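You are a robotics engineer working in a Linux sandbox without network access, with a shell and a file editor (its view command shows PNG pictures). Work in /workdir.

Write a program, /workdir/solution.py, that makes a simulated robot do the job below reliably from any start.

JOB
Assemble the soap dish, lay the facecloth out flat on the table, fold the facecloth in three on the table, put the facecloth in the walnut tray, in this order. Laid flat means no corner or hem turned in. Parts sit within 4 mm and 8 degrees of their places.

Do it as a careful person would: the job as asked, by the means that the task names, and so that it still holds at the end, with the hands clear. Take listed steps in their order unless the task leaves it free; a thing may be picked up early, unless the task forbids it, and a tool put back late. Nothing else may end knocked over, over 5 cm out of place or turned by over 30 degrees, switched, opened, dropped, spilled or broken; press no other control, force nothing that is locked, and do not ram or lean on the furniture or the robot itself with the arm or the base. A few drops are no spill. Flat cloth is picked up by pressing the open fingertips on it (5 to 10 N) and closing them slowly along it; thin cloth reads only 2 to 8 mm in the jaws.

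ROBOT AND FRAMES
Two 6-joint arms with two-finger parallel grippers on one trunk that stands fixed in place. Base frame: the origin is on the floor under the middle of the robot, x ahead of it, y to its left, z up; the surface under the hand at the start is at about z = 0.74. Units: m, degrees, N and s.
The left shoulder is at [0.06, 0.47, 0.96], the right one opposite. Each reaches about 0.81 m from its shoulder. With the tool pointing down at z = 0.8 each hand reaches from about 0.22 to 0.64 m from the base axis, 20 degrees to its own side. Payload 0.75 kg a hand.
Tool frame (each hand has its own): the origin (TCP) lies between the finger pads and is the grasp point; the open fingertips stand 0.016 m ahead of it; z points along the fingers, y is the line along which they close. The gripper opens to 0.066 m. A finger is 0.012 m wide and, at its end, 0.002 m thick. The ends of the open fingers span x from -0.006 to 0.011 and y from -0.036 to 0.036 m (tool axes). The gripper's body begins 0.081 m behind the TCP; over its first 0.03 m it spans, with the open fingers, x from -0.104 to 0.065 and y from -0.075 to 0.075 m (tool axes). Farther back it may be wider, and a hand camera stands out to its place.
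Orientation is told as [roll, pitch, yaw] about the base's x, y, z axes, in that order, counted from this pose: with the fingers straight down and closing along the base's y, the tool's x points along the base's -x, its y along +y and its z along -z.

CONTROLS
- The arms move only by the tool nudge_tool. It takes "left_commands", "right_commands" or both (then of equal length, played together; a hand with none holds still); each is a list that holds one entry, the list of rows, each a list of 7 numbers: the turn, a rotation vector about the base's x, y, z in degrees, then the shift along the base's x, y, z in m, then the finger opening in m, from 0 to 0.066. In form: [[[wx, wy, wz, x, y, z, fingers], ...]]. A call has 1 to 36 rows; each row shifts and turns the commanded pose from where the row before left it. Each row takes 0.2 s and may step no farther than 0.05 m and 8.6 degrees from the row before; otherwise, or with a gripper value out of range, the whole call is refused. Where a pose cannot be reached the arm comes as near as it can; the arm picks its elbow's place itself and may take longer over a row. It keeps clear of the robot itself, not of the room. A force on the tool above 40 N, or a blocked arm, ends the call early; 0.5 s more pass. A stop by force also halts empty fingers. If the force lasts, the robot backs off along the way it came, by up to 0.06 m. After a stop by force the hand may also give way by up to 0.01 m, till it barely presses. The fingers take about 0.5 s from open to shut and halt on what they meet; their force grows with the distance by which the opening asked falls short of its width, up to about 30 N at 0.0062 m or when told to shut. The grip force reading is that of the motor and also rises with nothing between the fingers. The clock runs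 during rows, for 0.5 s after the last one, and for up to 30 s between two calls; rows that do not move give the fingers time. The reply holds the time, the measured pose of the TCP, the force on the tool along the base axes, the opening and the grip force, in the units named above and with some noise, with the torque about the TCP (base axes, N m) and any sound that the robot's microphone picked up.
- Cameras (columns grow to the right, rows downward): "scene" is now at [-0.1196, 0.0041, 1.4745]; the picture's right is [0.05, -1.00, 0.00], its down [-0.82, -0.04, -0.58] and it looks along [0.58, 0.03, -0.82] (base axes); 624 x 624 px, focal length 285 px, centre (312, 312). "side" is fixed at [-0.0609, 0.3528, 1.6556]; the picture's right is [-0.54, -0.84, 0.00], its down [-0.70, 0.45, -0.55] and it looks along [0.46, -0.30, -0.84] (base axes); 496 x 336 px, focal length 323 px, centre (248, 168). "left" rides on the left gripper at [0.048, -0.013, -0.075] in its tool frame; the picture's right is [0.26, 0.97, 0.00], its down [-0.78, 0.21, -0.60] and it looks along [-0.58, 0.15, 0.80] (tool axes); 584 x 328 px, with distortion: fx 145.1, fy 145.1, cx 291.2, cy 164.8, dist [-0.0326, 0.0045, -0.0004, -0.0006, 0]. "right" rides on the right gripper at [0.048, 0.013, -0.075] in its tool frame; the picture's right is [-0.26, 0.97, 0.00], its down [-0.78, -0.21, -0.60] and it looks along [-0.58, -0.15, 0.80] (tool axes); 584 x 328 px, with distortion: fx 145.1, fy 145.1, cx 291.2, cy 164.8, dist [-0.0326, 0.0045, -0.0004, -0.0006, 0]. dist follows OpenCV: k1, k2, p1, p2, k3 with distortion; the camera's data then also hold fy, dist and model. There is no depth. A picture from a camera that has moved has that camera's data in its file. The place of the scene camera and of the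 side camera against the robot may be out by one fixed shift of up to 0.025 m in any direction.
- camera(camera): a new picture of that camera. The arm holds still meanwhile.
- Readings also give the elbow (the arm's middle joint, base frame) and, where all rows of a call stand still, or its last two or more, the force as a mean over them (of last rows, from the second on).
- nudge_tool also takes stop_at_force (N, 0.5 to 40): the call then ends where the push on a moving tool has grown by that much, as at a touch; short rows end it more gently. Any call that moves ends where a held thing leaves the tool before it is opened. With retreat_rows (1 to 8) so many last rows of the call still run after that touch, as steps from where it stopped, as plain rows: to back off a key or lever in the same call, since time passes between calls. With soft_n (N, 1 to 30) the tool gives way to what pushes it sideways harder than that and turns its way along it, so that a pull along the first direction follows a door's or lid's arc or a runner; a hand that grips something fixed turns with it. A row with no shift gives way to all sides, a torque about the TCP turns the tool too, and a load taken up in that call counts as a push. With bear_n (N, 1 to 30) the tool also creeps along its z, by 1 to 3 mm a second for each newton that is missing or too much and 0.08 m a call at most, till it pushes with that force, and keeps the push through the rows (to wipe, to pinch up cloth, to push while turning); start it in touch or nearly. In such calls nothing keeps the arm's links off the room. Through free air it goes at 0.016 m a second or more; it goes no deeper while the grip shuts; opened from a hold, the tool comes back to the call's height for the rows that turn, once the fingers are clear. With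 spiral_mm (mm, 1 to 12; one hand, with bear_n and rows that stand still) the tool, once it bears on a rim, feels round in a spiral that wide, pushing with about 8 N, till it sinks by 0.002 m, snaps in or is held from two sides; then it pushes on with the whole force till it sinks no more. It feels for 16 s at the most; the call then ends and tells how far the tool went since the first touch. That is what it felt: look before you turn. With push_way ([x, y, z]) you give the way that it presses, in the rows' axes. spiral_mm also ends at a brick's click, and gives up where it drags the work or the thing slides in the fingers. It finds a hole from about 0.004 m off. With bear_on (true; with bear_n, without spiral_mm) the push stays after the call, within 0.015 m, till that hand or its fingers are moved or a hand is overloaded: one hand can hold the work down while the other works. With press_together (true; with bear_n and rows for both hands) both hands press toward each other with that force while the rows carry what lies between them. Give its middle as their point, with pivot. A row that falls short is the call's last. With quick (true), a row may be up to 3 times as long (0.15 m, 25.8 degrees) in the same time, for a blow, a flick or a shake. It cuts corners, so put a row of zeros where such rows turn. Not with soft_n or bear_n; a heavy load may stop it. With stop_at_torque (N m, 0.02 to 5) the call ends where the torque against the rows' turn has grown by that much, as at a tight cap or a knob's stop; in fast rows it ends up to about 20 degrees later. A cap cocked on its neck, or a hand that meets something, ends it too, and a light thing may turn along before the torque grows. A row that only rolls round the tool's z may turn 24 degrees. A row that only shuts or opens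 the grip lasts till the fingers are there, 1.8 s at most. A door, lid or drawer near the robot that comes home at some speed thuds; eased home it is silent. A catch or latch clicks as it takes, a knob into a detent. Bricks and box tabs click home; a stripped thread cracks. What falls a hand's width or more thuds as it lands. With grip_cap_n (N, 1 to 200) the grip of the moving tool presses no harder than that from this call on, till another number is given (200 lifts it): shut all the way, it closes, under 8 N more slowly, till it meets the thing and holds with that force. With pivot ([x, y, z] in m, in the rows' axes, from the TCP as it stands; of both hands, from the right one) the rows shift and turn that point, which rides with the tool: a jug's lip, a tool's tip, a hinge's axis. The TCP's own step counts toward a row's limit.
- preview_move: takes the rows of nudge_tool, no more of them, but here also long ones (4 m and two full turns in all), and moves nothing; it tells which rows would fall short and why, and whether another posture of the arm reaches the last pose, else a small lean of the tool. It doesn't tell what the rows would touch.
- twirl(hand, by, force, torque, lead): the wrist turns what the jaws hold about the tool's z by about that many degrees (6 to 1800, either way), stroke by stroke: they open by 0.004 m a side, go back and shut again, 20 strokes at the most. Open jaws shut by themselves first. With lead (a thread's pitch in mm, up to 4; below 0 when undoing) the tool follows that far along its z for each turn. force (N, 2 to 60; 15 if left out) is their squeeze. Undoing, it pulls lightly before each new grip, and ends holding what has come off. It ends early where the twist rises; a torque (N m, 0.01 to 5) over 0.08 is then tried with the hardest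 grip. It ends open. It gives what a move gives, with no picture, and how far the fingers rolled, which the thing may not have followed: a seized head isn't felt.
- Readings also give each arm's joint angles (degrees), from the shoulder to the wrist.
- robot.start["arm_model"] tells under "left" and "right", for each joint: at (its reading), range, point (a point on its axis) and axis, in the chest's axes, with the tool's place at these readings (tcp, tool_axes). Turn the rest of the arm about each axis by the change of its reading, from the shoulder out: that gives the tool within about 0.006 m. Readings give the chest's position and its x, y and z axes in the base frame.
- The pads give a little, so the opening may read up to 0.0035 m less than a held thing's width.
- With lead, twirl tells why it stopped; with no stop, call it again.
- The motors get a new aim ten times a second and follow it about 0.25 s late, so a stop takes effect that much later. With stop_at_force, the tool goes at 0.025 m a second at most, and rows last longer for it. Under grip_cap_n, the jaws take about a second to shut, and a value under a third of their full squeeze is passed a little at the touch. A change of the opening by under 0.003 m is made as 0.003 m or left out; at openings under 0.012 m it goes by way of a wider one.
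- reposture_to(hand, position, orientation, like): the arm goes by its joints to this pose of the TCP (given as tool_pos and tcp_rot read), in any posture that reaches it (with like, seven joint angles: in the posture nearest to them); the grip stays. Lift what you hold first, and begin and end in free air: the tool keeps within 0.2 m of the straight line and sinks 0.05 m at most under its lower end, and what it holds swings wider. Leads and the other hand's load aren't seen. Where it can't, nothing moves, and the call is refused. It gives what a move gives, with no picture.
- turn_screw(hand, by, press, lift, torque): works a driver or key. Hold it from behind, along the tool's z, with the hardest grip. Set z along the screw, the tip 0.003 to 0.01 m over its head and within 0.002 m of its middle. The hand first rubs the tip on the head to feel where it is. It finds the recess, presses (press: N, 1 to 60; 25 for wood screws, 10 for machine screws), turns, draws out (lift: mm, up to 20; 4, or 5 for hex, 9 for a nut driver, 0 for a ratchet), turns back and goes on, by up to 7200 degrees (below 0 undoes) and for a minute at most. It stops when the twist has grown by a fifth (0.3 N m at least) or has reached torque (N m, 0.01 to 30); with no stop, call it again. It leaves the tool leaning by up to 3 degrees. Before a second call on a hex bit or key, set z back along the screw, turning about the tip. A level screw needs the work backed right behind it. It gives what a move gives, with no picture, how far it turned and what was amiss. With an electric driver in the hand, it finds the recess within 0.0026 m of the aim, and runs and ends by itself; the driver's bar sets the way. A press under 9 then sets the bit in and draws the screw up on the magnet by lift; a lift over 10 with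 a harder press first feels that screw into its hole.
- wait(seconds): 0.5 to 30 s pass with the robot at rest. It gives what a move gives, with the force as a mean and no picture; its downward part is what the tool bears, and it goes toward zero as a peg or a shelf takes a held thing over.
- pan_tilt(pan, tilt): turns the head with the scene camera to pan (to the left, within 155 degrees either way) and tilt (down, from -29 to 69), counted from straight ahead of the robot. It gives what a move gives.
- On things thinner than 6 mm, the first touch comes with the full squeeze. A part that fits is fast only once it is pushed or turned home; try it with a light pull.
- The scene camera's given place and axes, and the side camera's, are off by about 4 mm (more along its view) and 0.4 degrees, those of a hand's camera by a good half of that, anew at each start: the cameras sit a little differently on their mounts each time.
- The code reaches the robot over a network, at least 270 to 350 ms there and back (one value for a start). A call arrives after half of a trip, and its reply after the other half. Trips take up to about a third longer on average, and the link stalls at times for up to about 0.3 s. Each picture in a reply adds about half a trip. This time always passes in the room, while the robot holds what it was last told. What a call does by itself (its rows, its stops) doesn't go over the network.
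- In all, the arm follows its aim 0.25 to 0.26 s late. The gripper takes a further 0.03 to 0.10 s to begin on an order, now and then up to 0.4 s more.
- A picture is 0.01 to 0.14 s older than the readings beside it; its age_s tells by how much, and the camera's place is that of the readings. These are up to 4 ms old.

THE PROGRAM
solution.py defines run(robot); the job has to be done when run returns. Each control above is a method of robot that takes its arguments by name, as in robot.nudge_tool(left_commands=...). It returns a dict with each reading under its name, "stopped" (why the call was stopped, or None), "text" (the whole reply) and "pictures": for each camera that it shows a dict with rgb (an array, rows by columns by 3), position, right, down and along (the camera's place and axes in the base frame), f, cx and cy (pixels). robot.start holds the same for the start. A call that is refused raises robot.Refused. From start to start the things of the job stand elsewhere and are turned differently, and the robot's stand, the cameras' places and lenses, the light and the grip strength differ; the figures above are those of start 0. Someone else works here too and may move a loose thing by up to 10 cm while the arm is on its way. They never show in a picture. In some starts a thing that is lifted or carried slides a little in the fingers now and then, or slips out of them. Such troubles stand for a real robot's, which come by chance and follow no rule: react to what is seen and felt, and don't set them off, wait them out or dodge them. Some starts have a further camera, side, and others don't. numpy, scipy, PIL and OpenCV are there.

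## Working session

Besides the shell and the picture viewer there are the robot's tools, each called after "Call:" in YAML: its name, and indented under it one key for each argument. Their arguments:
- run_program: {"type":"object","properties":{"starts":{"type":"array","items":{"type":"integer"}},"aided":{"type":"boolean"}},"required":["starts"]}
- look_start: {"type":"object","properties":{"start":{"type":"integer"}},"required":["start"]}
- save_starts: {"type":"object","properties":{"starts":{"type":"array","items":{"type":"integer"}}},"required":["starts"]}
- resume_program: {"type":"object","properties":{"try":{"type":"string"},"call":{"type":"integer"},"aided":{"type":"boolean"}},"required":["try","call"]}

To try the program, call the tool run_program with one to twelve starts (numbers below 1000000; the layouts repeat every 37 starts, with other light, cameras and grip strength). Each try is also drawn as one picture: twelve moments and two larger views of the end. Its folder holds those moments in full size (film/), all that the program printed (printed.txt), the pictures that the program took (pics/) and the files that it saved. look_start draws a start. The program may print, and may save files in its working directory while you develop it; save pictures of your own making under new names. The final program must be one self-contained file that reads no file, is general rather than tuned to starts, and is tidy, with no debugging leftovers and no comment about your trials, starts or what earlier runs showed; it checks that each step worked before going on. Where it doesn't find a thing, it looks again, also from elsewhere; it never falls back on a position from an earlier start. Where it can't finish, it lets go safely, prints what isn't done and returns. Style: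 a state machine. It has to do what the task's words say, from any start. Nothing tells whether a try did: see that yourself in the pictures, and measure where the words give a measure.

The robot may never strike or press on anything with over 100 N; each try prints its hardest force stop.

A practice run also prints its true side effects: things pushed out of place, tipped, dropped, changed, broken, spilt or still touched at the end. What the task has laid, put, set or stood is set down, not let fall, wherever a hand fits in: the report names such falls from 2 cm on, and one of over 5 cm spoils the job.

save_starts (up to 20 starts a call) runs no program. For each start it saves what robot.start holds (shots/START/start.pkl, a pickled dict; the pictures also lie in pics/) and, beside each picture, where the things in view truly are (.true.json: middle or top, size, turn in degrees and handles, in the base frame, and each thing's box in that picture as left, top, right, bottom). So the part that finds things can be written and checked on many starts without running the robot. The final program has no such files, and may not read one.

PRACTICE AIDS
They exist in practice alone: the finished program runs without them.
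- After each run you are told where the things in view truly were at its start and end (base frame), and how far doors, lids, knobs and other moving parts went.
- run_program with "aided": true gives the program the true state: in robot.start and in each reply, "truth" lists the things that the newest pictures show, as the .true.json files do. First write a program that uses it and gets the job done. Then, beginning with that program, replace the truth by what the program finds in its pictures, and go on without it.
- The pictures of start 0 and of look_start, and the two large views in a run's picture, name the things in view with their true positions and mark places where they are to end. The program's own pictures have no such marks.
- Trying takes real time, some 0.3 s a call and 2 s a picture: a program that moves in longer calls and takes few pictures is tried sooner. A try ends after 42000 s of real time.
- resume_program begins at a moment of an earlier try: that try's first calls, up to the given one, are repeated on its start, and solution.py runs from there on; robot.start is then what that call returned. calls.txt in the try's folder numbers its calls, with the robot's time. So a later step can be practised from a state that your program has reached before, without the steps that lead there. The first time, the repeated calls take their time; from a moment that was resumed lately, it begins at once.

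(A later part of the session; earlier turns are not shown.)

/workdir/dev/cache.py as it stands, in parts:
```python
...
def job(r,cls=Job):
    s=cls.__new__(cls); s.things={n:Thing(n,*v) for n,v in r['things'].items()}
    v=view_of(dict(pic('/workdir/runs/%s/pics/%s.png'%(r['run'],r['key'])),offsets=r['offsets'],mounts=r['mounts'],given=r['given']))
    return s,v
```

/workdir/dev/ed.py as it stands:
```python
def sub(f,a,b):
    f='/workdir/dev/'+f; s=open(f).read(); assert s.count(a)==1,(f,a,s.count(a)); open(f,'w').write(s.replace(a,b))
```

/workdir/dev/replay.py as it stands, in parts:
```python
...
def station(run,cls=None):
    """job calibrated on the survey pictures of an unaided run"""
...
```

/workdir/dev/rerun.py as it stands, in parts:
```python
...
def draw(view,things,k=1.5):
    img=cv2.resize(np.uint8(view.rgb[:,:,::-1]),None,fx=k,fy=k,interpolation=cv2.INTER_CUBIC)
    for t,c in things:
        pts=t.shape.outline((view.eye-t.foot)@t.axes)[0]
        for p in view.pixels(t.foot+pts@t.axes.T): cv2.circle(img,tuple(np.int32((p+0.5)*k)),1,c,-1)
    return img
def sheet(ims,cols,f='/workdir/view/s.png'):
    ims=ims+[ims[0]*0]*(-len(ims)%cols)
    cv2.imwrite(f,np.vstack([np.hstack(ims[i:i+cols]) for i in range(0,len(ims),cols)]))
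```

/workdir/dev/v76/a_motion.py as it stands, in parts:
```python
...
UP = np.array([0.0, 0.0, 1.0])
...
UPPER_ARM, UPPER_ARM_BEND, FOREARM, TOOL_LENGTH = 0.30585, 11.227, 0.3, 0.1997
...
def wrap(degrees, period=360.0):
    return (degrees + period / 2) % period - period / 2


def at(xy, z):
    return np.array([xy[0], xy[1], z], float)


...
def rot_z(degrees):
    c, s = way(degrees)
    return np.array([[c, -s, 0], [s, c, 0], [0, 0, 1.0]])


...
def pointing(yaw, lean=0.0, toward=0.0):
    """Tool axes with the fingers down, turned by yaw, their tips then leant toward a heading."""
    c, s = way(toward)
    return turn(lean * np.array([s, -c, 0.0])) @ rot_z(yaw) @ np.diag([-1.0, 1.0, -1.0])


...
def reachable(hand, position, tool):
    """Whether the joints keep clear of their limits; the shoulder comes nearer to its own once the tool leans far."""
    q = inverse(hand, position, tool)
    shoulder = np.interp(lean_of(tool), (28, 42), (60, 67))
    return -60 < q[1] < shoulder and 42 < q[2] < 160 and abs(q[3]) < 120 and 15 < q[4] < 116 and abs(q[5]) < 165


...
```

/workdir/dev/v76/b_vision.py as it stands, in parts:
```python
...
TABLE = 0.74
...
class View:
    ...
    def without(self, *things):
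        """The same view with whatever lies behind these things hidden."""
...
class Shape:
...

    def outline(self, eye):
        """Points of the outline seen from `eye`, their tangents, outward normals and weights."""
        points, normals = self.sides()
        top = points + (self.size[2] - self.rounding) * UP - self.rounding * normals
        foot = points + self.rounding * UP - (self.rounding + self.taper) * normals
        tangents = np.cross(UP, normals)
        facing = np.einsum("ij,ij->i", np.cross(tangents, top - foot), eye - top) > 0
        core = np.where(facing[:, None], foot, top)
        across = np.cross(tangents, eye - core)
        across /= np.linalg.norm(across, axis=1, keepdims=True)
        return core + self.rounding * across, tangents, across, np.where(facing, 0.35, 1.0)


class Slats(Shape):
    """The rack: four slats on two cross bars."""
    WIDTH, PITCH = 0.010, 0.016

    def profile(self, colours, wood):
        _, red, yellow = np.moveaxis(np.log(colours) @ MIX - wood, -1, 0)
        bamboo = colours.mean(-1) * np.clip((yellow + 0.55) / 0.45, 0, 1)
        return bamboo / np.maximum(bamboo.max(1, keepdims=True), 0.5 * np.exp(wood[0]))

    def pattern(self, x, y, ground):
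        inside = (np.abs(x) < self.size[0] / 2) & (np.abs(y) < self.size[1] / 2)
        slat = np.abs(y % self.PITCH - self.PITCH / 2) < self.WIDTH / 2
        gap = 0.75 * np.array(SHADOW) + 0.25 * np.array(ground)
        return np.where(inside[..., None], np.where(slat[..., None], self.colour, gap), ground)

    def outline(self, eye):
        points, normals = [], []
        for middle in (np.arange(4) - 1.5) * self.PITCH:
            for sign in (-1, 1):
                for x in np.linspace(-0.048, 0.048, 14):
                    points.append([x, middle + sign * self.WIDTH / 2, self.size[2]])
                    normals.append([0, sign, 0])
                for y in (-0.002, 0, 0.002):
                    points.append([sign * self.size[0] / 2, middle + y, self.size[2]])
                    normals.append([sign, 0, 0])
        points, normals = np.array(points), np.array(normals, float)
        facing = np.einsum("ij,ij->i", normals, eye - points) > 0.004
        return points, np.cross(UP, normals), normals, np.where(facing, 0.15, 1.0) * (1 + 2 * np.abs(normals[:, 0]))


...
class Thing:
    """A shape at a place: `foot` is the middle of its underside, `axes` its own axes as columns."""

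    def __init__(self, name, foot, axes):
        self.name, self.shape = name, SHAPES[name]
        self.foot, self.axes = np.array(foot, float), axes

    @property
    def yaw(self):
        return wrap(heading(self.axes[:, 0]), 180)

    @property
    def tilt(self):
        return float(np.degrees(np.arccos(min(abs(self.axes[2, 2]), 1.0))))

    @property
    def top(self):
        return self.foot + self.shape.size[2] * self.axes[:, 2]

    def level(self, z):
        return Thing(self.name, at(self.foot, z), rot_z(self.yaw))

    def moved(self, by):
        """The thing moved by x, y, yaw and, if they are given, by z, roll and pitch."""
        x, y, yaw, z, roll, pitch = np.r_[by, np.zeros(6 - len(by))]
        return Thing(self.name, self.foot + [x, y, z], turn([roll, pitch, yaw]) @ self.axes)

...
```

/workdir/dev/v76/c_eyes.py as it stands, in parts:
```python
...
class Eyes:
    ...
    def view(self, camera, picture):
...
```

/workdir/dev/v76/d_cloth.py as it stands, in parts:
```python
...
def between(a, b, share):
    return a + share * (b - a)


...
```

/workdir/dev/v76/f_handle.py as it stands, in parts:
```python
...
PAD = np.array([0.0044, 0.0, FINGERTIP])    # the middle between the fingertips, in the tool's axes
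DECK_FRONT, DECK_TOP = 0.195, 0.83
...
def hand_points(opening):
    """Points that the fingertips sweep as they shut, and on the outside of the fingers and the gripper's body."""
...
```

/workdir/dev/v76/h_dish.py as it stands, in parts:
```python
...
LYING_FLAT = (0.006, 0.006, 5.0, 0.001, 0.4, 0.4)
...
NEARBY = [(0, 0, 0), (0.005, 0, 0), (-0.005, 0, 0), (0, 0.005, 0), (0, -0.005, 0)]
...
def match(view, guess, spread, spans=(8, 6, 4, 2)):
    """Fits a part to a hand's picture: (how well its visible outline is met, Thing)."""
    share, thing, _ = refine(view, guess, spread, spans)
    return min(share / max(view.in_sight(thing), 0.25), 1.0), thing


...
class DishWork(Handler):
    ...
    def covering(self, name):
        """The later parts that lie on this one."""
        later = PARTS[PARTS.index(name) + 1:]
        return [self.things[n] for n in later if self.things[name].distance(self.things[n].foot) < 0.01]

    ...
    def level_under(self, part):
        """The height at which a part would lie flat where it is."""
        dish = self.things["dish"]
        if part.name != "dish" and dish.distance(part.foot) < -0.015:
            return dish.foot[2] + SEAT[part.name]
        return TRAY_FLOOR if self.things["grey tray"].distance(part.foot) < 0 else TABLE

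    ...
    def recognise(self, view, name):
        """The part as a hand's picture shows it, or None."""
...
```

View /workdir/view/s.png

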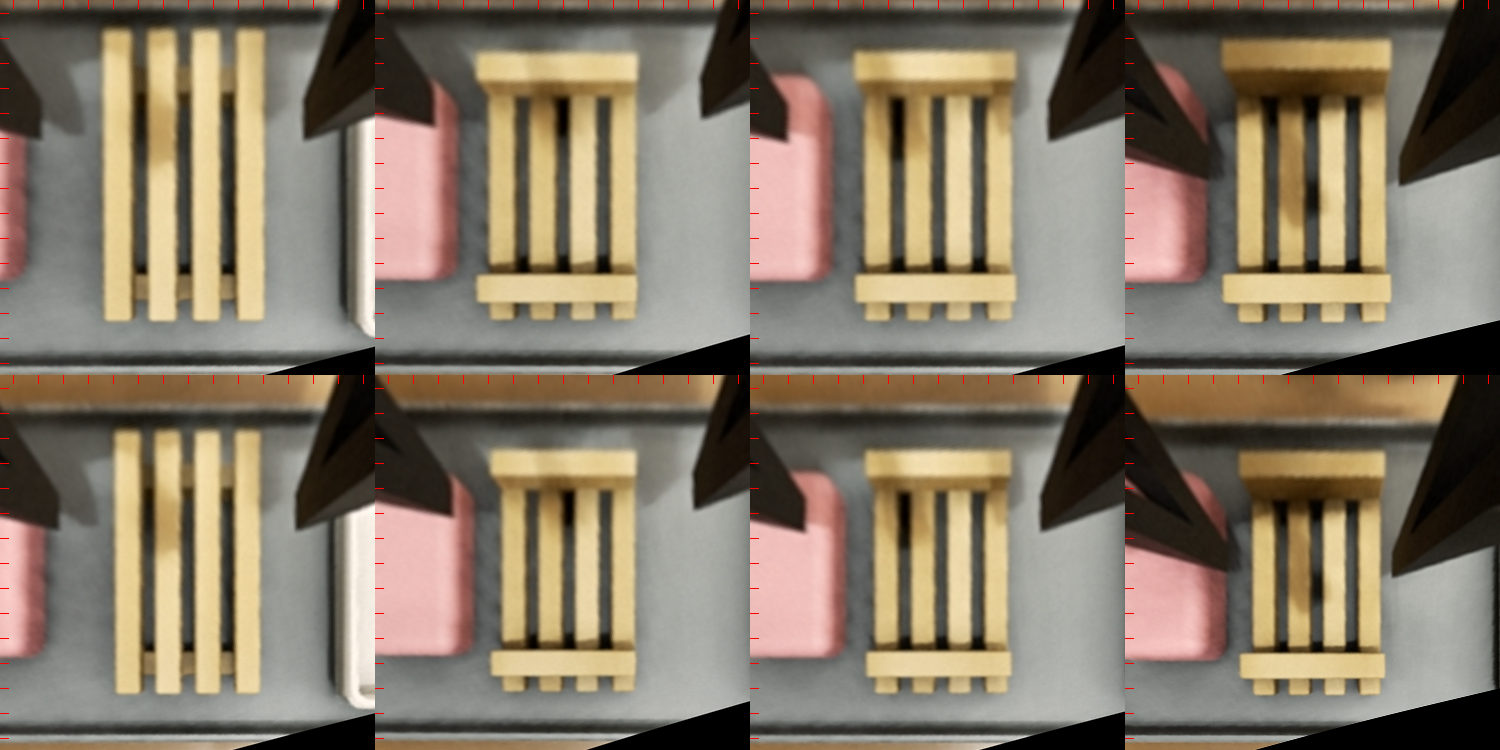

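```bash
cd /workdir/dev && cat ed.py; cat t_cache.py cache.py t_con.py | head -70; cat > t_flipreach.py <<'E'
from exp import *
def ok(p,tool,opening,floor=TABLE+0.012):
    pts=p+hand_points(opening)[20:]@tool.T
    wrist=p-TOOL_LENGTH*tool[:,2]
    deck=((pts[:,0]<DECK_FRONT)&(pts[:,2]<DECK_TOP)).any() or (wrist[0]<DECK_FRONT+0.05 and wrist[2]<DECK_TOP+0.07)
    return reachable('left',p,tool) and pts[-12:,2].min()>floor and not deck
def most(spot,z,toward):
    best=(-1,None)
    for flip in (0,180):
        m=-1
        for lean in range(0,91,5):
            tool=pointing(wrap(toward+flip),lean,toward); p=at(spot,z)-tool@PAD
            if ok(p,tool,0.06): m=lean
            else: break
        best=max(best,(m,flip),key=lambda b:b[0]); yield m
for name,z in (('pick',0.757),('put',0.83)):
    print(name,'rows: spot; columns: tips lean toward; (camera side down / other)')
    print(' '*14,*['%7d'%t for t in range(-180,180,30)])
    for spot in ((0.25,0.15),(0.25,0.25),(0.25,0.35),(0.31,0.15),(0.31,0.25),(0.31,0.35),(0.36,0.3),(0.36,0.05),(0.4,-0.03),(0.45,0.05),(0.35,-0.05)):
        print('%-14s'%(spot,),*['%3d/%3d'%tuple(most(spot,z,t)) for t in range(-180,180,30)])
E
python3 t_flipreach.py
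```

```text
def sub(f,a,b):
    f='/workdir/dev/'+f; s=open(f).read(); assert s.count(a)==1,(f,a,s.count(a)); open(f,'w').write(s.replace(a,b))
from rerun import *
import multiprocessing as mp, io, contextlib
cv2.setNumThreads(1)
def one(run):
    rec=[]
    def keep(s,kind,name,res):
        rec.append(dict(kind=kind,name=name,run=run,key=s.key,things={n:(t.foot,t.axes) for n,t in s.things.items()},mounts=s.eyes.mounts,given=s.eyes.given_mounts,offsets=s.arms.offsets,res=res))
    class J(Job):
        def recognise(s,view,name):
            t=super().recognise(view,name); keep(s,'rec',name,t and (t.foot,t.axes)); return t
        def dish_stays(s,view,name):
            r=super().dish_stays(view,name); keep(s,'stay',name,r); return r
        def bring(s,goal,*a):
            v=super().bring(goal,*a); keep(s,'bring',goal.name,None); return v
    with contextlib.redirect_stdout(io.StringIO()):
        try:
            s=rig(run,J)
            for i in range(18):
                if s.assemble()!='assemble': break
        except Out as e: pass
    return rec
if __name__=='__main__':
    runs=[d.split('/')[-1] for d in sorted(glob.glob('/workdir/runs/06[01245]_*'))]
    with mp.Pool(2) as p: R=sum(p.map(one,runs,1),[])
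    pickle.dump(R,open('/workdir/dev/asm_cache.pkl','wb'))
from rerun import *
R=pickle.load(open('/workdir/dev/asm_cache.pkl','rb'))
def job(r,cls=Job):
    s=cls.__new__(cls); s.things={n:Thing(n,*v) for n,v in r['things'].items()}
    v=view_of(dict(pic('/workdir/runs/%s/pics/%s.png'%(r['run'],r['key'])),offsets=r['offsets'],mounts=r['mounts'],given=r['given']))
    return s,v
from cache import *
def contrast(view,dish):
    p,n=dish.shape.sides(); p=p+dish.shape.size[2]*UP
    px=view.pixels(dish.foot+(p+np.array([-0.002,0.004,0.01])[:,None,None]*n)@dish.axes.T)
    b=np.log(12+view.sample(view.rgb,px)[...,2]); ok=view.sample(view.clear,px)[:2].min(0)>0.99
    c=(b[0]-b[1:].max(0))[ok]
    return (np.median(c),np.mean(c),np.percentile(c,75),len(c)) if len(c) else (np.nan,)*3+(0,)
out=[]; false=[]
rng=np.random.default_rng(0)
for r in R:
    if r['kind']=='rec' and r['name']=='dish' and r['res']:
        s,v=job(r); d=Thing('dish',*r['res']); bare=v.without(*s.covering('dish'))
        out.append((*contrast(bare,d),r['run'],r['key']))
        tray=s.things['grey tray']
        for k in range(12):
            g=Thing('dish',at(tray.foot+tray.axes@[rng.uniform(-.025,.025),rng.uniform(-.125,.125),0],0.746),d.axes)
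            if np.linalg.norm(g.foot-d.foot)<0.012: continue
            q,t=match(bare,g,LYING_FLAT)
            if q>0.55 and np.linalg.norm(t.foot-d.foot)>0.008: false.append((*contrast(bare,t),round(q,2),round(np.linalg.norm(t.foot-d.foot)*1000),r['run'],r['key']))
for o in sorted(out,key=lambda o:np.nan_to_num(o[0]))[:16]: print('%.2f %.2f %.2f n%d %s %s'%o)
print(len(false),np.nanpercentile([f[0] for f in false],[5,25,50,75,90,95,99]).round(2))
for o in sorted(false,key=lambda o:-np.nan_to_num(o[0]))[:12]: print('%.2f %.2f %.2f n%d q%s %smm %s %s'%o)
pick rows: spot; columns: tips lean toward; (camera side down / other)
                  -180    -150    -120     -90     -60     -30       0      30      60      90     120     150
(0.25, 0.15)    55/ 40  55/ 40  -1/ -1  -1/ -1  -1/ -1  10/ 10  10/ 10  10/ 10  -1/ -1  -1/ -1  -1/ -1  55/ 40
(0.25, 0.25)    55/ 40  55/ 40  -1/ -1  -1/ -1  -1/ -1  10/ 10  10/ 10  10/ 10  -1/ -1  -1/ -1  -1/ -1   5/ 40
(0.25, 0.35)    20/ 40  45/ 40  -1/ -1  -1/ -1  -1/ -1   5/ -1   5/  5  10/ 10  -1/ -1  -1/ -1  -1/ -1  -1/ 40
(0.31, 0.15)    55/ 40  55/ 40  55/ 40  55/ 40  15/ -1  20/ 10  45/ 10  35/ 10  45/ 40  55/ 40  -1/ 40  20/ 40
(0.31, 0.25)    55/ 40  55/ 40  55/ 40  45/ 40  15/ 10  10/ -1  45/ 10  35/ 10  45/ 40  55/ 40   5/ 40  -1/ 40
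(0.31, 0.35)    15/ 40  55/ 40  55/ 40  45/ 40  35/ 10   5/ -1  10/ 10  35/ 10  45/ 40  55/ 40  30/ 40  -1/ 40
(0.36, 0.3)     40/ 40  55/ 40  55/ 40  55/ 40  40/ 40  10/ -1  40/ 35  45/ 40  55/ 40  55/ 40  55/ 40  -1/ 40
(0.36, 0.05)    20/ 20  55/ 40  55/ 40  55/ 40  25/ -1  45/ 40  45/ 40  45/ 40  30/ 25  15/ 15  -1/ 10  15/ 15
(0.4, -0.03)    -1/ -1  -1/ -1  -1/ -1  -1/ -1  -1/ -1  -1/ -1  -1/ -1  -1/ -1  -1/ -1  -1/ -1  -1/ -1  -1/ -1
(0.45, 0.05)     0/  0   5/  0  55/ 40  55/ 40  -1/ -1  -1/ 35  55/ 40  55/ 40   0/  0   0/  0  -1/ -1   0/ -1
(0.35, -0.05)   -1/ -1  -1/ -1  -1/ -1  -1/ -1  -1/ -1  -1/ -1  -1/ -1  -1/ -1  -1/ -1  -1/ -1  -1/ -1  -1/ -1
put rows: spot; columns: tips lean toward; (camera side down / other)
                  -180    -150    -120     -90     -60     -30       0      30      60      90     120     150
(0.25, 0.15)    75/ 70  90/ 70  85/ 70  60/ 60  25/ -1  50/ 40  50/ 40  50/ 40  50/ 40  55/ 55  -1/ 50  55/ 55
(0.25, 0.25)    80/ 70  90/ 70  70/ 70  55/ 60  20/ -1  40/ 40  50/ 40  50/ 40  50/ 40  65/ 60  -1/ 65  10/ 70
(0.25, 0.35)    30/ 70  70/ 70  65/ 70  55/ 60  25/ 20  20/ -1  25/ 25  50/ 40  50/ 40  65/ 60  20/ 70  -1/ 70
(0.31, 0.15)    65/ 65  90/ 70  90/ 70  70/ 70  25/ -1  45/ 40  70/ 40  55/ 40  65/ 65  55/ 55  -1/ 45  45/ 45
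(0.31, 0.25)    70/ 70  90/ 70  90/ 70  65/ 70  40/ 40  25/ -1  60/ 40  55/ 40  65/ 65  75/ 70  10/ 60  -1/ 60
(0.31, 0.35)    25/ 70  85/ 70  90/ 70  65/ 70  55/ 65  20/ -1  40/ 40  55/ 40  65/ 65  90/ 70  50/ 70  -1/ 70
(0.36, 0.3)     60/ 60  80/ 70  90/ 70  75/ 70  55/ 70  20/ -1  55/ 65  70/ 65  90/ 70  80/ 70  60/ 60  -1/ 55
(0.36, 0.05)    25/ 25  70/ 70  90/ 70  80/ 70  30/ -1  55/ 55  70/ 65  70/ 65  35/ 35  20/ 15  -1/ 15  15/ 15
(0.4, -0.03)    -1/ -1  -1/ -1  -1/ -1  -1/ -1  -1/ -1  -1/ -1  -1/ -1  -1/ -1  -1/ -1  -1/ -1  -1/ -1  -1/ -1
(0.45, 0.05)     0/  0   5/  0  80/ 70  90/ 70  40/ -1  55/ 50  70/ 70  75/ 70   5/  0   0/  0  -1/  0   0/  0
(0.35, -0.05)   -1/ -1  -1/ -1  -1/ -1  -1/ -1  -1/ -1  -1/ -1  -1/ -1  -1/ -1  -1/ -1  -1/ -1  -1/ -1  -1/ -1
```

```bash
cd /workdir/dev && python3 - <<'E'
from ed import sub
sub('b_vision.py','''    WIDTH, PITCH = 0.010, 0.016
''','''    WIDTH, PITCH, THICKNESS = 0.010, 0.016, 0.008
    BAR = 0.04      # from the rack's middle to that of a cross bar
''')
sub('b_vision.py','''    def outline(self, eye):
        points, normals = [], []
        for middle in (np.arange(4) - 1.5) * self.PITCH:
            for sign in (-1, 1):
                for x in np.linspace(-0.048, 0.048, 14):
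                    points.append([x, middle + sign * self.WIDTH / 2, self.size[2]])
                    normals.append([0, sign, 0])
                for y in (-0.002, 0, 0.002):
                    points.append([sign * self.size[0] / 2, middle + y, self.size[2]])
                    normals.append([sign, 0, 0])
        points, normals = np.array(points), np.array(normals, float)
''','''    def edges(self, from_below):
        """Pairs of a point and its outward normal: on the slats' tops, or on the cross bars and the slats between."""
        xs, z = (np.linspace(-0.028, 0.028, 9), -self.THICKNESS) if from_below else (np.linspace(-0.048, 0.048, 14), 0)
        for middle in (np.arange(4) - 1.5) * self.PITCH:
            for sign in (-1, 1):
                yield from (([x, middle + sign * self.WIDTH / 2, self.size[2] + z], [0, sign, 0]) for x in xs)
                for step in (-0.002, 0, 0.002):
                    if not from_below:
                        yield [sign * self.size[0] / 2, middle + step, self.size[2]], [sign, 0, 0]
                    elif middle < self.PITCH:
                        yield [sign * (self.BAR + self.WIDTH / 2), middle + (self.PITCH + step) / 2, 0], [sign, 0, 0]
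        if from_below:
            for x in np.add.outer([-self.BAR, self.BAR], np.linspace(-0.003, 0.003, 6)).ravel():
                yield from (([x, sign * self.size[1] / 2, 0], [0, sign, 0]) for sign in (-1, 1))

    def outline(self, eye):
        points, normals = np.moveaxis(np.array(list(self.edges(eye[2] < 0)), float), 1, 0)
''')
sub('b_vision.py','''    def level(self, z):
        return Thing(self.name, at(self.foot, z), rot_z(self.yaw))
''','''    @property
    def on_its_back(self):
        return self.axes[2, 2] < 0

    def level(self, z):
        return Thing(self.name, at(self.foot, z), rot_z(self.yaw))

    def turned_over(self):
        return Thing(self.name, self.top, self.axes * [1, -1, -1])
''')
E
cat > t_over2.py <<'E'
from rerun import *
s,P=station('076_start645')
s.things['rack']=Thing('rack',[0.3138,0.331,0.746],rot_z(-2))
ims=[]
for k in [k[:3] for k in P if k.endswith('left') and '056'<=k[:3]<='229' and not '071'<=k[:3]<='089']:
    v=s.eyes.view('left',P[k+'_left'])
    if k=='095': s.things['rack']=Thing('rack',s.things['dish'].foot+0.0055*UP,rot_z(-2))
    import io,contextlib
    with contextlib.redirect_stdout(io.StringIO()) as o:
        r=s.recognise(v,'rack')
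        if r: s.things['rack']=r
        d=s.recognise(v,'dish') if k>='095' else None
        if d: s.things['dish']=d
    part=s.things['rack']; flat=part.level(s.level_under(part))
    q,t=max((match(v,flat.turned_over().moved(by),LYING_FLAT) for by in NEARBY),key=lambda f:f[0])
    print(k,o.getvalue().split('\n')[0],'sunk %.1f'%((s.level_under(part)-part.foot[2])*1000),'| over q %.2f'%q,(t.foot*1000).round(1),'%.1f'%t.yaw)
    if k in('056','064','095','102','111','125','204','226'): ims.append(draw(v,[(t,(255,0,0))],1.5)[:400,250:640])
sheet(ims,4)
E
python3 t_over2.py
```

```text
056       rack [313.9 331.1 733.7] yaw -1.7 tilt 1.1 quality 0.79 sunk 12.3 | over q 0.99 [313.  330.8 766.9] -1.7
060       rack [314.1 331.2 734.7] yaw -1.9 tilt 2.3 quality 0.76 sunk 11.3 | over q 0.94 [312.9 330.9 767.1] -1.6
064       rack [314.9 330.7 736.6] yaw -1.8 tilt 4.4 quality 0.72 sunk 9.4 | over q 0.98 [313.3 330.8 767.4] -1.7
095       rack [309.7 199.3 748.7] yaw -1.9 tilt 15.0 quality 0.75 sunk 2.9 | over q 0.55 [309.  204.9 771.9] -1.6
098       rack [310.2 200.4 747.9] yaw -2.2 tilt 13.0 quality 0.70 sunk 3.6 | over q 0.60 [315.  205.  772.1] -1.5
102       rack [311.1 200.6 747.7] yaw -1.3 tilt 11.5 quality 0.61 sunk 3.8 | over q 0.37 [301.3 203.5 772.3] 1.3
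111       rack [311.4 217.1 743.1] yaw -3.1 tilt 2.1 quality 0.68 sunk 8.5 | over q 0.89 [311.7 217.9 773.2] -2.3
114       rack [311.6 217.5 741.8] yaw -2.9 tilt 3.6 quality 0.71 sunk 9.4 | over q 0.94 [311.9 217.8 772.9] -2.4
118       rack [310.6 216.3 748.7] yaw -3.0 tilt 0.3 quality 0.65 sunk 2.6 | over q 0.90 [313.6 218.  772.6] -2.2
121       rack [311.2 216.6 749.2] yaw -3.1 tilt 0.3 quality 0.62 sunk 2.1 | over q 0.94 [312.1 217.8 772.7] -2.5
125       rack [310.3 216.5 748.3] yaw -2.9 tilt 0.3 quality 0.64 sunk 2.9 | over q 0.93 [312.3 218.1 772.8] -2.5
134       rack [311.4 216.9 742. ] yaw -2.5 tilt 5.7 quality 0.72 sunk 9.0 | over q 0.93 [311.5 217.7 773.1] -2.5
137       rack [311.7 217.5 741.8] yaw -3.0 tilt 3.6 quality 0.71 sunk 9.4 | over q 0.93 [311.9 217.6 773.1] -2.4
141       rack [310.8 216.9 748.4] yaw -3.1 tilt 0.3 quality 0.64 sunk 2.8 | over q 0.89 [312.9 218.1 772.9] -2.3
144       rack [311.5 217.6 742.6] yaw -3.0 tilt 3.8 quality 0.64 sunk 8.6 | over q 0.94 [311.9 217.7 772.5] -2.5
147       rack [310.4 216.5 748.4] yaw -2.8 tilt 0.4 quality 0.64 sunk 2.7 | over q 0.92 [313.1 217.8 772.4] -2.7
156       rack [310.6 201.  749.7] yaw -2.8 tilt 0.2 quality 0.65 sunk 1.7 | over q 0.71 [311.2 201.8 773.1] -2.6
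160       rack [311.7 217.4 741.3] yaw -3.0 tilt 4.1 quality 0.70 sunk 9.9 | over q 0.92 [311.9 217.4 773.3] -2.3
163       rack [310.6 216.5 748.3] yaw -2.9 tilt 0.3 quality 0.65 sunk 2.8 | over q 0.91 [313.3 218.1 772.7] -2.4
166       rack [311.  216.7 749.2] yaw -3.1 tilt 0.2 quality 0.63 sunk 2.0 | over q 0.94 [311.9 217.9 772.7] -2.5
175       rack [311.5 215.1 743.1] yaw -2.8 tilt 2.1 quality 0.71 sunk 8.0 | over q 0.96 [312.1 215.6 773. ] -2.8
179       rack [311.2 215.3 743.3] yaw -3.0 tilt 1.4 quality 0.64 sunk 7.9 | over q 0.90 [311.8 215.8 773. ] -2.7
182       rack [310.7 215.1 748.6] yaw -3.1 tilt 0.3 quality 0.64 sunk 2.6 | over q 0.97 [311.7 215.9 773.3] -2.9
185       rack [311.2 215.  743.7] yaw -3.0 tilt 2.0 quality 0.68 sunk 7.4 | over q 0.96 [311.9 215.8 772.4] -2.6
194       rack [318.2 197.1 745.4] yaw 0.7 tilt 3.5 quality 0.88 sunk 6.3 | over q 0.88 [318.6 197.4 772.8] 0.8
197       rack [319.2 195.6 743.1] yaw 0.9 tilt 2.9 quality 0.69 sunk 8.4 | over q 0.90 [318.7 196.7 772.8] 1.1
201       rack [318.5 195.5 743.8] yaw 0.9 tilt 3.1 quality 0.68 sunk 7.6 | over q 0.79 [318.3 196.7 772.8] 1.2
204       rack [320.1 196.7 741. ] yaw 1.1 tilt 3.7 quality 0.70 sunk 10.1 | over q 0.88 [318.7 197.3 772.3] 1.4
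213       rack [319.4 179.7 742.7] yaw -1.9 tilt 2.6 quality 0.70 sunk 8.6 | over q 0.97 [320.1 179.7 772.6] -1.7
216       rack [319.2 178.  744.3] yaw -1.6 tilt 3.9 quality 0.66 sunk 7.1 | over q 0.94 [320.2 179.5 772.9] -1.4
219       rack [318.8 177.4 745.4] yaw -1.8 tilt 3.6 quality 0.68 sunk 6.1 | over q 0.92 [320.2 179.3 773.2] -1.4
222       rack [321.8 179.2 741.1] yaw -1.8 tilt 3.1 quality 0.69 sunk 10.3 | over q 0.91 [320.1 179.6 772.6] -1.5
226       rack [328.1 179.7 739.5] yaw -1.5 tilt 1.4 quality 0.61 sunk 11.7 | over q 0.96 [320.5 179.7 773. ] -1.6
229       rack [318.6 178.9 747.9] yaw -1.9 tilt 0.4 quality 0.65 sunk 3.3 | over q 0.87 [320.1 179.5 772.6] -1.4
```

View /workdir/view/s.png

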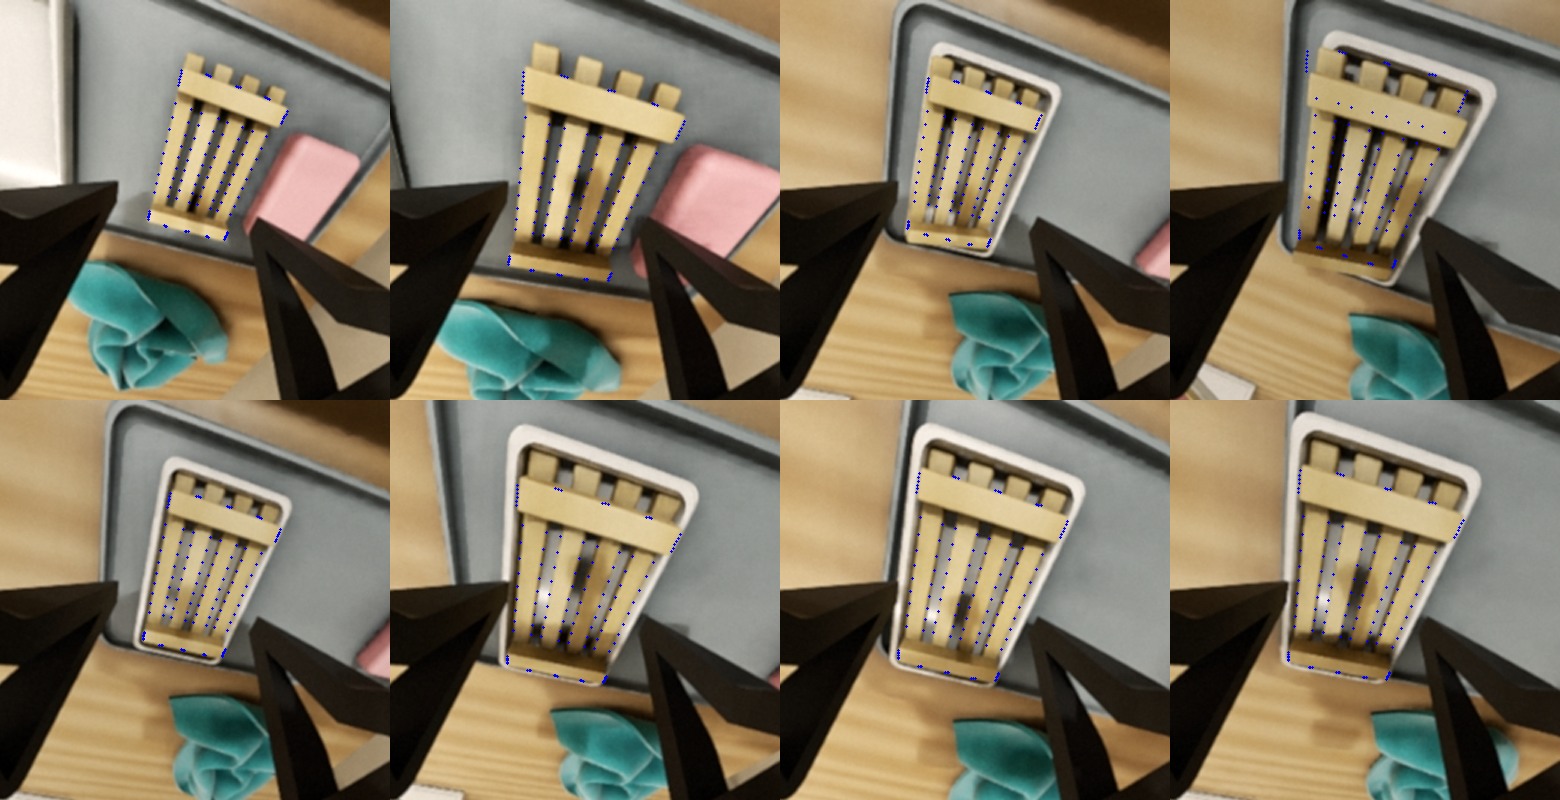

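```bash
cd /workdir/dev && nproc && cat > t_over3.py <<'E'
from cache import *
import io,contextlib,multiprocessing as mp
cv2.setNumThreads(1)
def one(r):
    s,v=job(r); part=s.things['rack'] if not r['res'] else Thing('rack',*r['res'])
    bare=v.without(*s.covering('rack'))
    with contextlib.redirect_stdout(io.StringIO()) as o: t=s.recognise(v,'rack')
    q0=float(o.getvalue().split('quality')[-1])
    flat=part.level(s.level_under(part))
    q,t=max((match(bare,flat.turned_over().moved(by),LYING_FLAT) for by in NEARBY),key=lambda f:f[0])
    return q-q0,q,q0,(s.level_under(part)-part.foot[2])*1000,bool(s.covering('rack')),r['run'],r['key']
if __name__=='__main__':
    rs=[r for r in R if r['kind']=='rec' and r['name']=='rack']
    with mp.Pool(2) as p: out=p.map(one,rs,8)
    print(len(out),np.percentile([o[1] for o in out],[5,50,95,99,100]).round(2),np.percentile([o[2] for o in out],[0,1,5,50]).round(2))
    for k in (0,1,3):
        for o in sorted(out,key=lambda o:-o[k])[:8]: print('diff %.2f over %.2f up %.2f sunk %.1f covered %s %s %s'%o)
        print()
E
time python3 t_over3.py
```

```text
2
259 [0.41 0.56 0.98 1.   1.  ] [0.08 0.26 0.86 0.99]
diff 0.16 over 0.98 up 0.82 sunk -2.8 covered True 061_start249 097_left
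diff 0.07 over 0.98 up 0.91 sunk -0.3 covered True 062_start266 097_left
diff 0.06 over 0.97 up 0.91 sunk -0.2 covered True 064_start329 110_left
diff 0.06 over 1.00 up 0.94 sunk -0.4 covered True 060_start237 097_left
diff 0.06 over 0.98 up 0.92 sunk -0.5 covered True 062_start262 096_left
diff 0.05 over 0.98 up 0.93 sunk -0.5 covered True 061_start259 097_left
diff 0.04 over 0.97 up 0.94 sunk -0.7 covered True 062_start264 096_left
diff 0.03 over 0.98 up 0.95 sunk -0.5 covered True 060_start246 100_left

diff 0.00 over 1.00 up 1.00 sunk -0.7 covered True 060_start236 096_left
diff 0.06 over 1.00 up 0.94 sunk -0.4 covered True 060_start237 097_left
diff 0.02 over 1.00 up 0.98 sunk -0.2 covered True 060_start242 097_left
diff 0.00 over 1.00 up 1.00 sunk -1.1 covered True 060_start244 097_left
diff 0.00 over 1.00 up 1.00 sunk -0.3 covered True 061_start258 096_left
diff 0.00 over 1.00 up 1.00 sunk -0.4 covered True 062_start263 096_left
diff 0.02 over 1.00 up 0.98 sunk -0.4 covered True 062_start269 097_left
diff 0.00 over 1.00 up 1.00 sunk -0.3 covered True 064_start311 111_left

diff -0.42 over 0.41 up 0.83 sunk 7.2 covered False 062_start270 089_left
diff -0.44 over 0.46 up 0.90 sunk 3.4 covered False 062_start270 030_left
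diff -0.03 over 0.11 up 0.14 sunk 1.7 covered False 062_start270 100_left
diff -0.03 over 0.05 up 0.08 sunk 1.7 covered False 062_start270 107_left
diff -0.37 over 0.51 up 0.88 sunk 1.6 covered False 062_start270 026_left
diff -0.45 over 0.52 up 0.97 sunk 1.2 covered False 062_start262 029_left
diff -0.49 over 0.51 up 1.00 sunk 1.0 covered False 064_start336 029_left
diff -0.46 over 0.40 up 0.86 sunk 1.0 covered False 065_start418 030_left

real	0m22.948s
user	0m42.229s
sys	0m0.686s
```

```bash
cd /workdir/dev && sed -i "s/    print(len(out),np/    out=[o for o in out if not o[4]]\n    print(len(out),np/" t_over3.py && python3 t_over3.py
```

```text
206 [0.4  0.54 0.66 0.7  0.73] [0.08 0.16 0.84 0.99]
diff -0.03 over 0.05 up 0.08 sunk 1.7 covered False 062_start270 107_left
diff -0.03 over 0.11 up 0.14 sunk 1.7 covered False 062_start270 100_left
diff -0.03 over 0.12 up 0.15 sunk -0.7 covered False 064_start331 108_left
diff -0.04 over 0.44 up 0.48 sunk 0.0 covered False 062_start270 082_left
diff -0.05 over 0.29 up 0.34 sunk -0.3 covered False 065_start407 103_left
diff -0.10 over 0.36 up 0.46 sunk -0.2 covered False 064_start331 141_left
diff -0.13 over 0.35 up 0.48 sunk -0.2 covered False 064_start331 134_left
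diff -0.18 over 0.70 up 0.88 sunk 0.4 covered False 065_start420 114_left

diff -0.27 over 0.73 up 1.00 sunk 0.1 covered False 061_start255 061_left
diff -0.28 over 0.70 up 0.98 sunk -1.2 covered False 065_start418 062_left
diff -0.18 over 0.70 up 0.88 sunk 0.4 covered False 065_start420 114_left
diff -0.30 over 0.70 up 1.00 sunk -0.5 covered False 061_start258 061_left
diff -0.31 over 0.69 up 1.00 sunk -0.4 covered False 064_start341 026_left
diff -0.31 over 0.69 up 1.00 sunk -0.7 covered False 064_start331 062_left
diff -0.31 over 0.68 up 0.99 sunk -0.6 covered False 061_start254 061_left
diff -0.32 over 0.68 up 1.00 sunk -0.9 covered False 061_start248 062_left

diff -0.42 over 0.41 up 0.83 sunk 7.2 covered False 062_start270 089_left
diff -0.44 over 0.46 up 0.90 sunk 3.4 covered False 062_start270 030_left
diff -0.03 over 0.11 up 0.14 sunk 1.7 covered False 062_start270 100_left
diff -0.03 over 0.05 up 0.08 sunk 1.7 covered False 062_start270 107_left
diff -0.37 over 0.51 up 0.88 sunk 1.6 covered False 062_start270 026_left
diff -0.45 over 0.52 up 0.97 sunk 1.2 covered False 062_start262 029_left
diff -0.49 over 0.51 up 1.00 sunk 1.0 covered False 064_start336 029_left
diff -0.46 over 0.40 up 0.86 sunk 1.0 covered False 065_start418 030_left
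```

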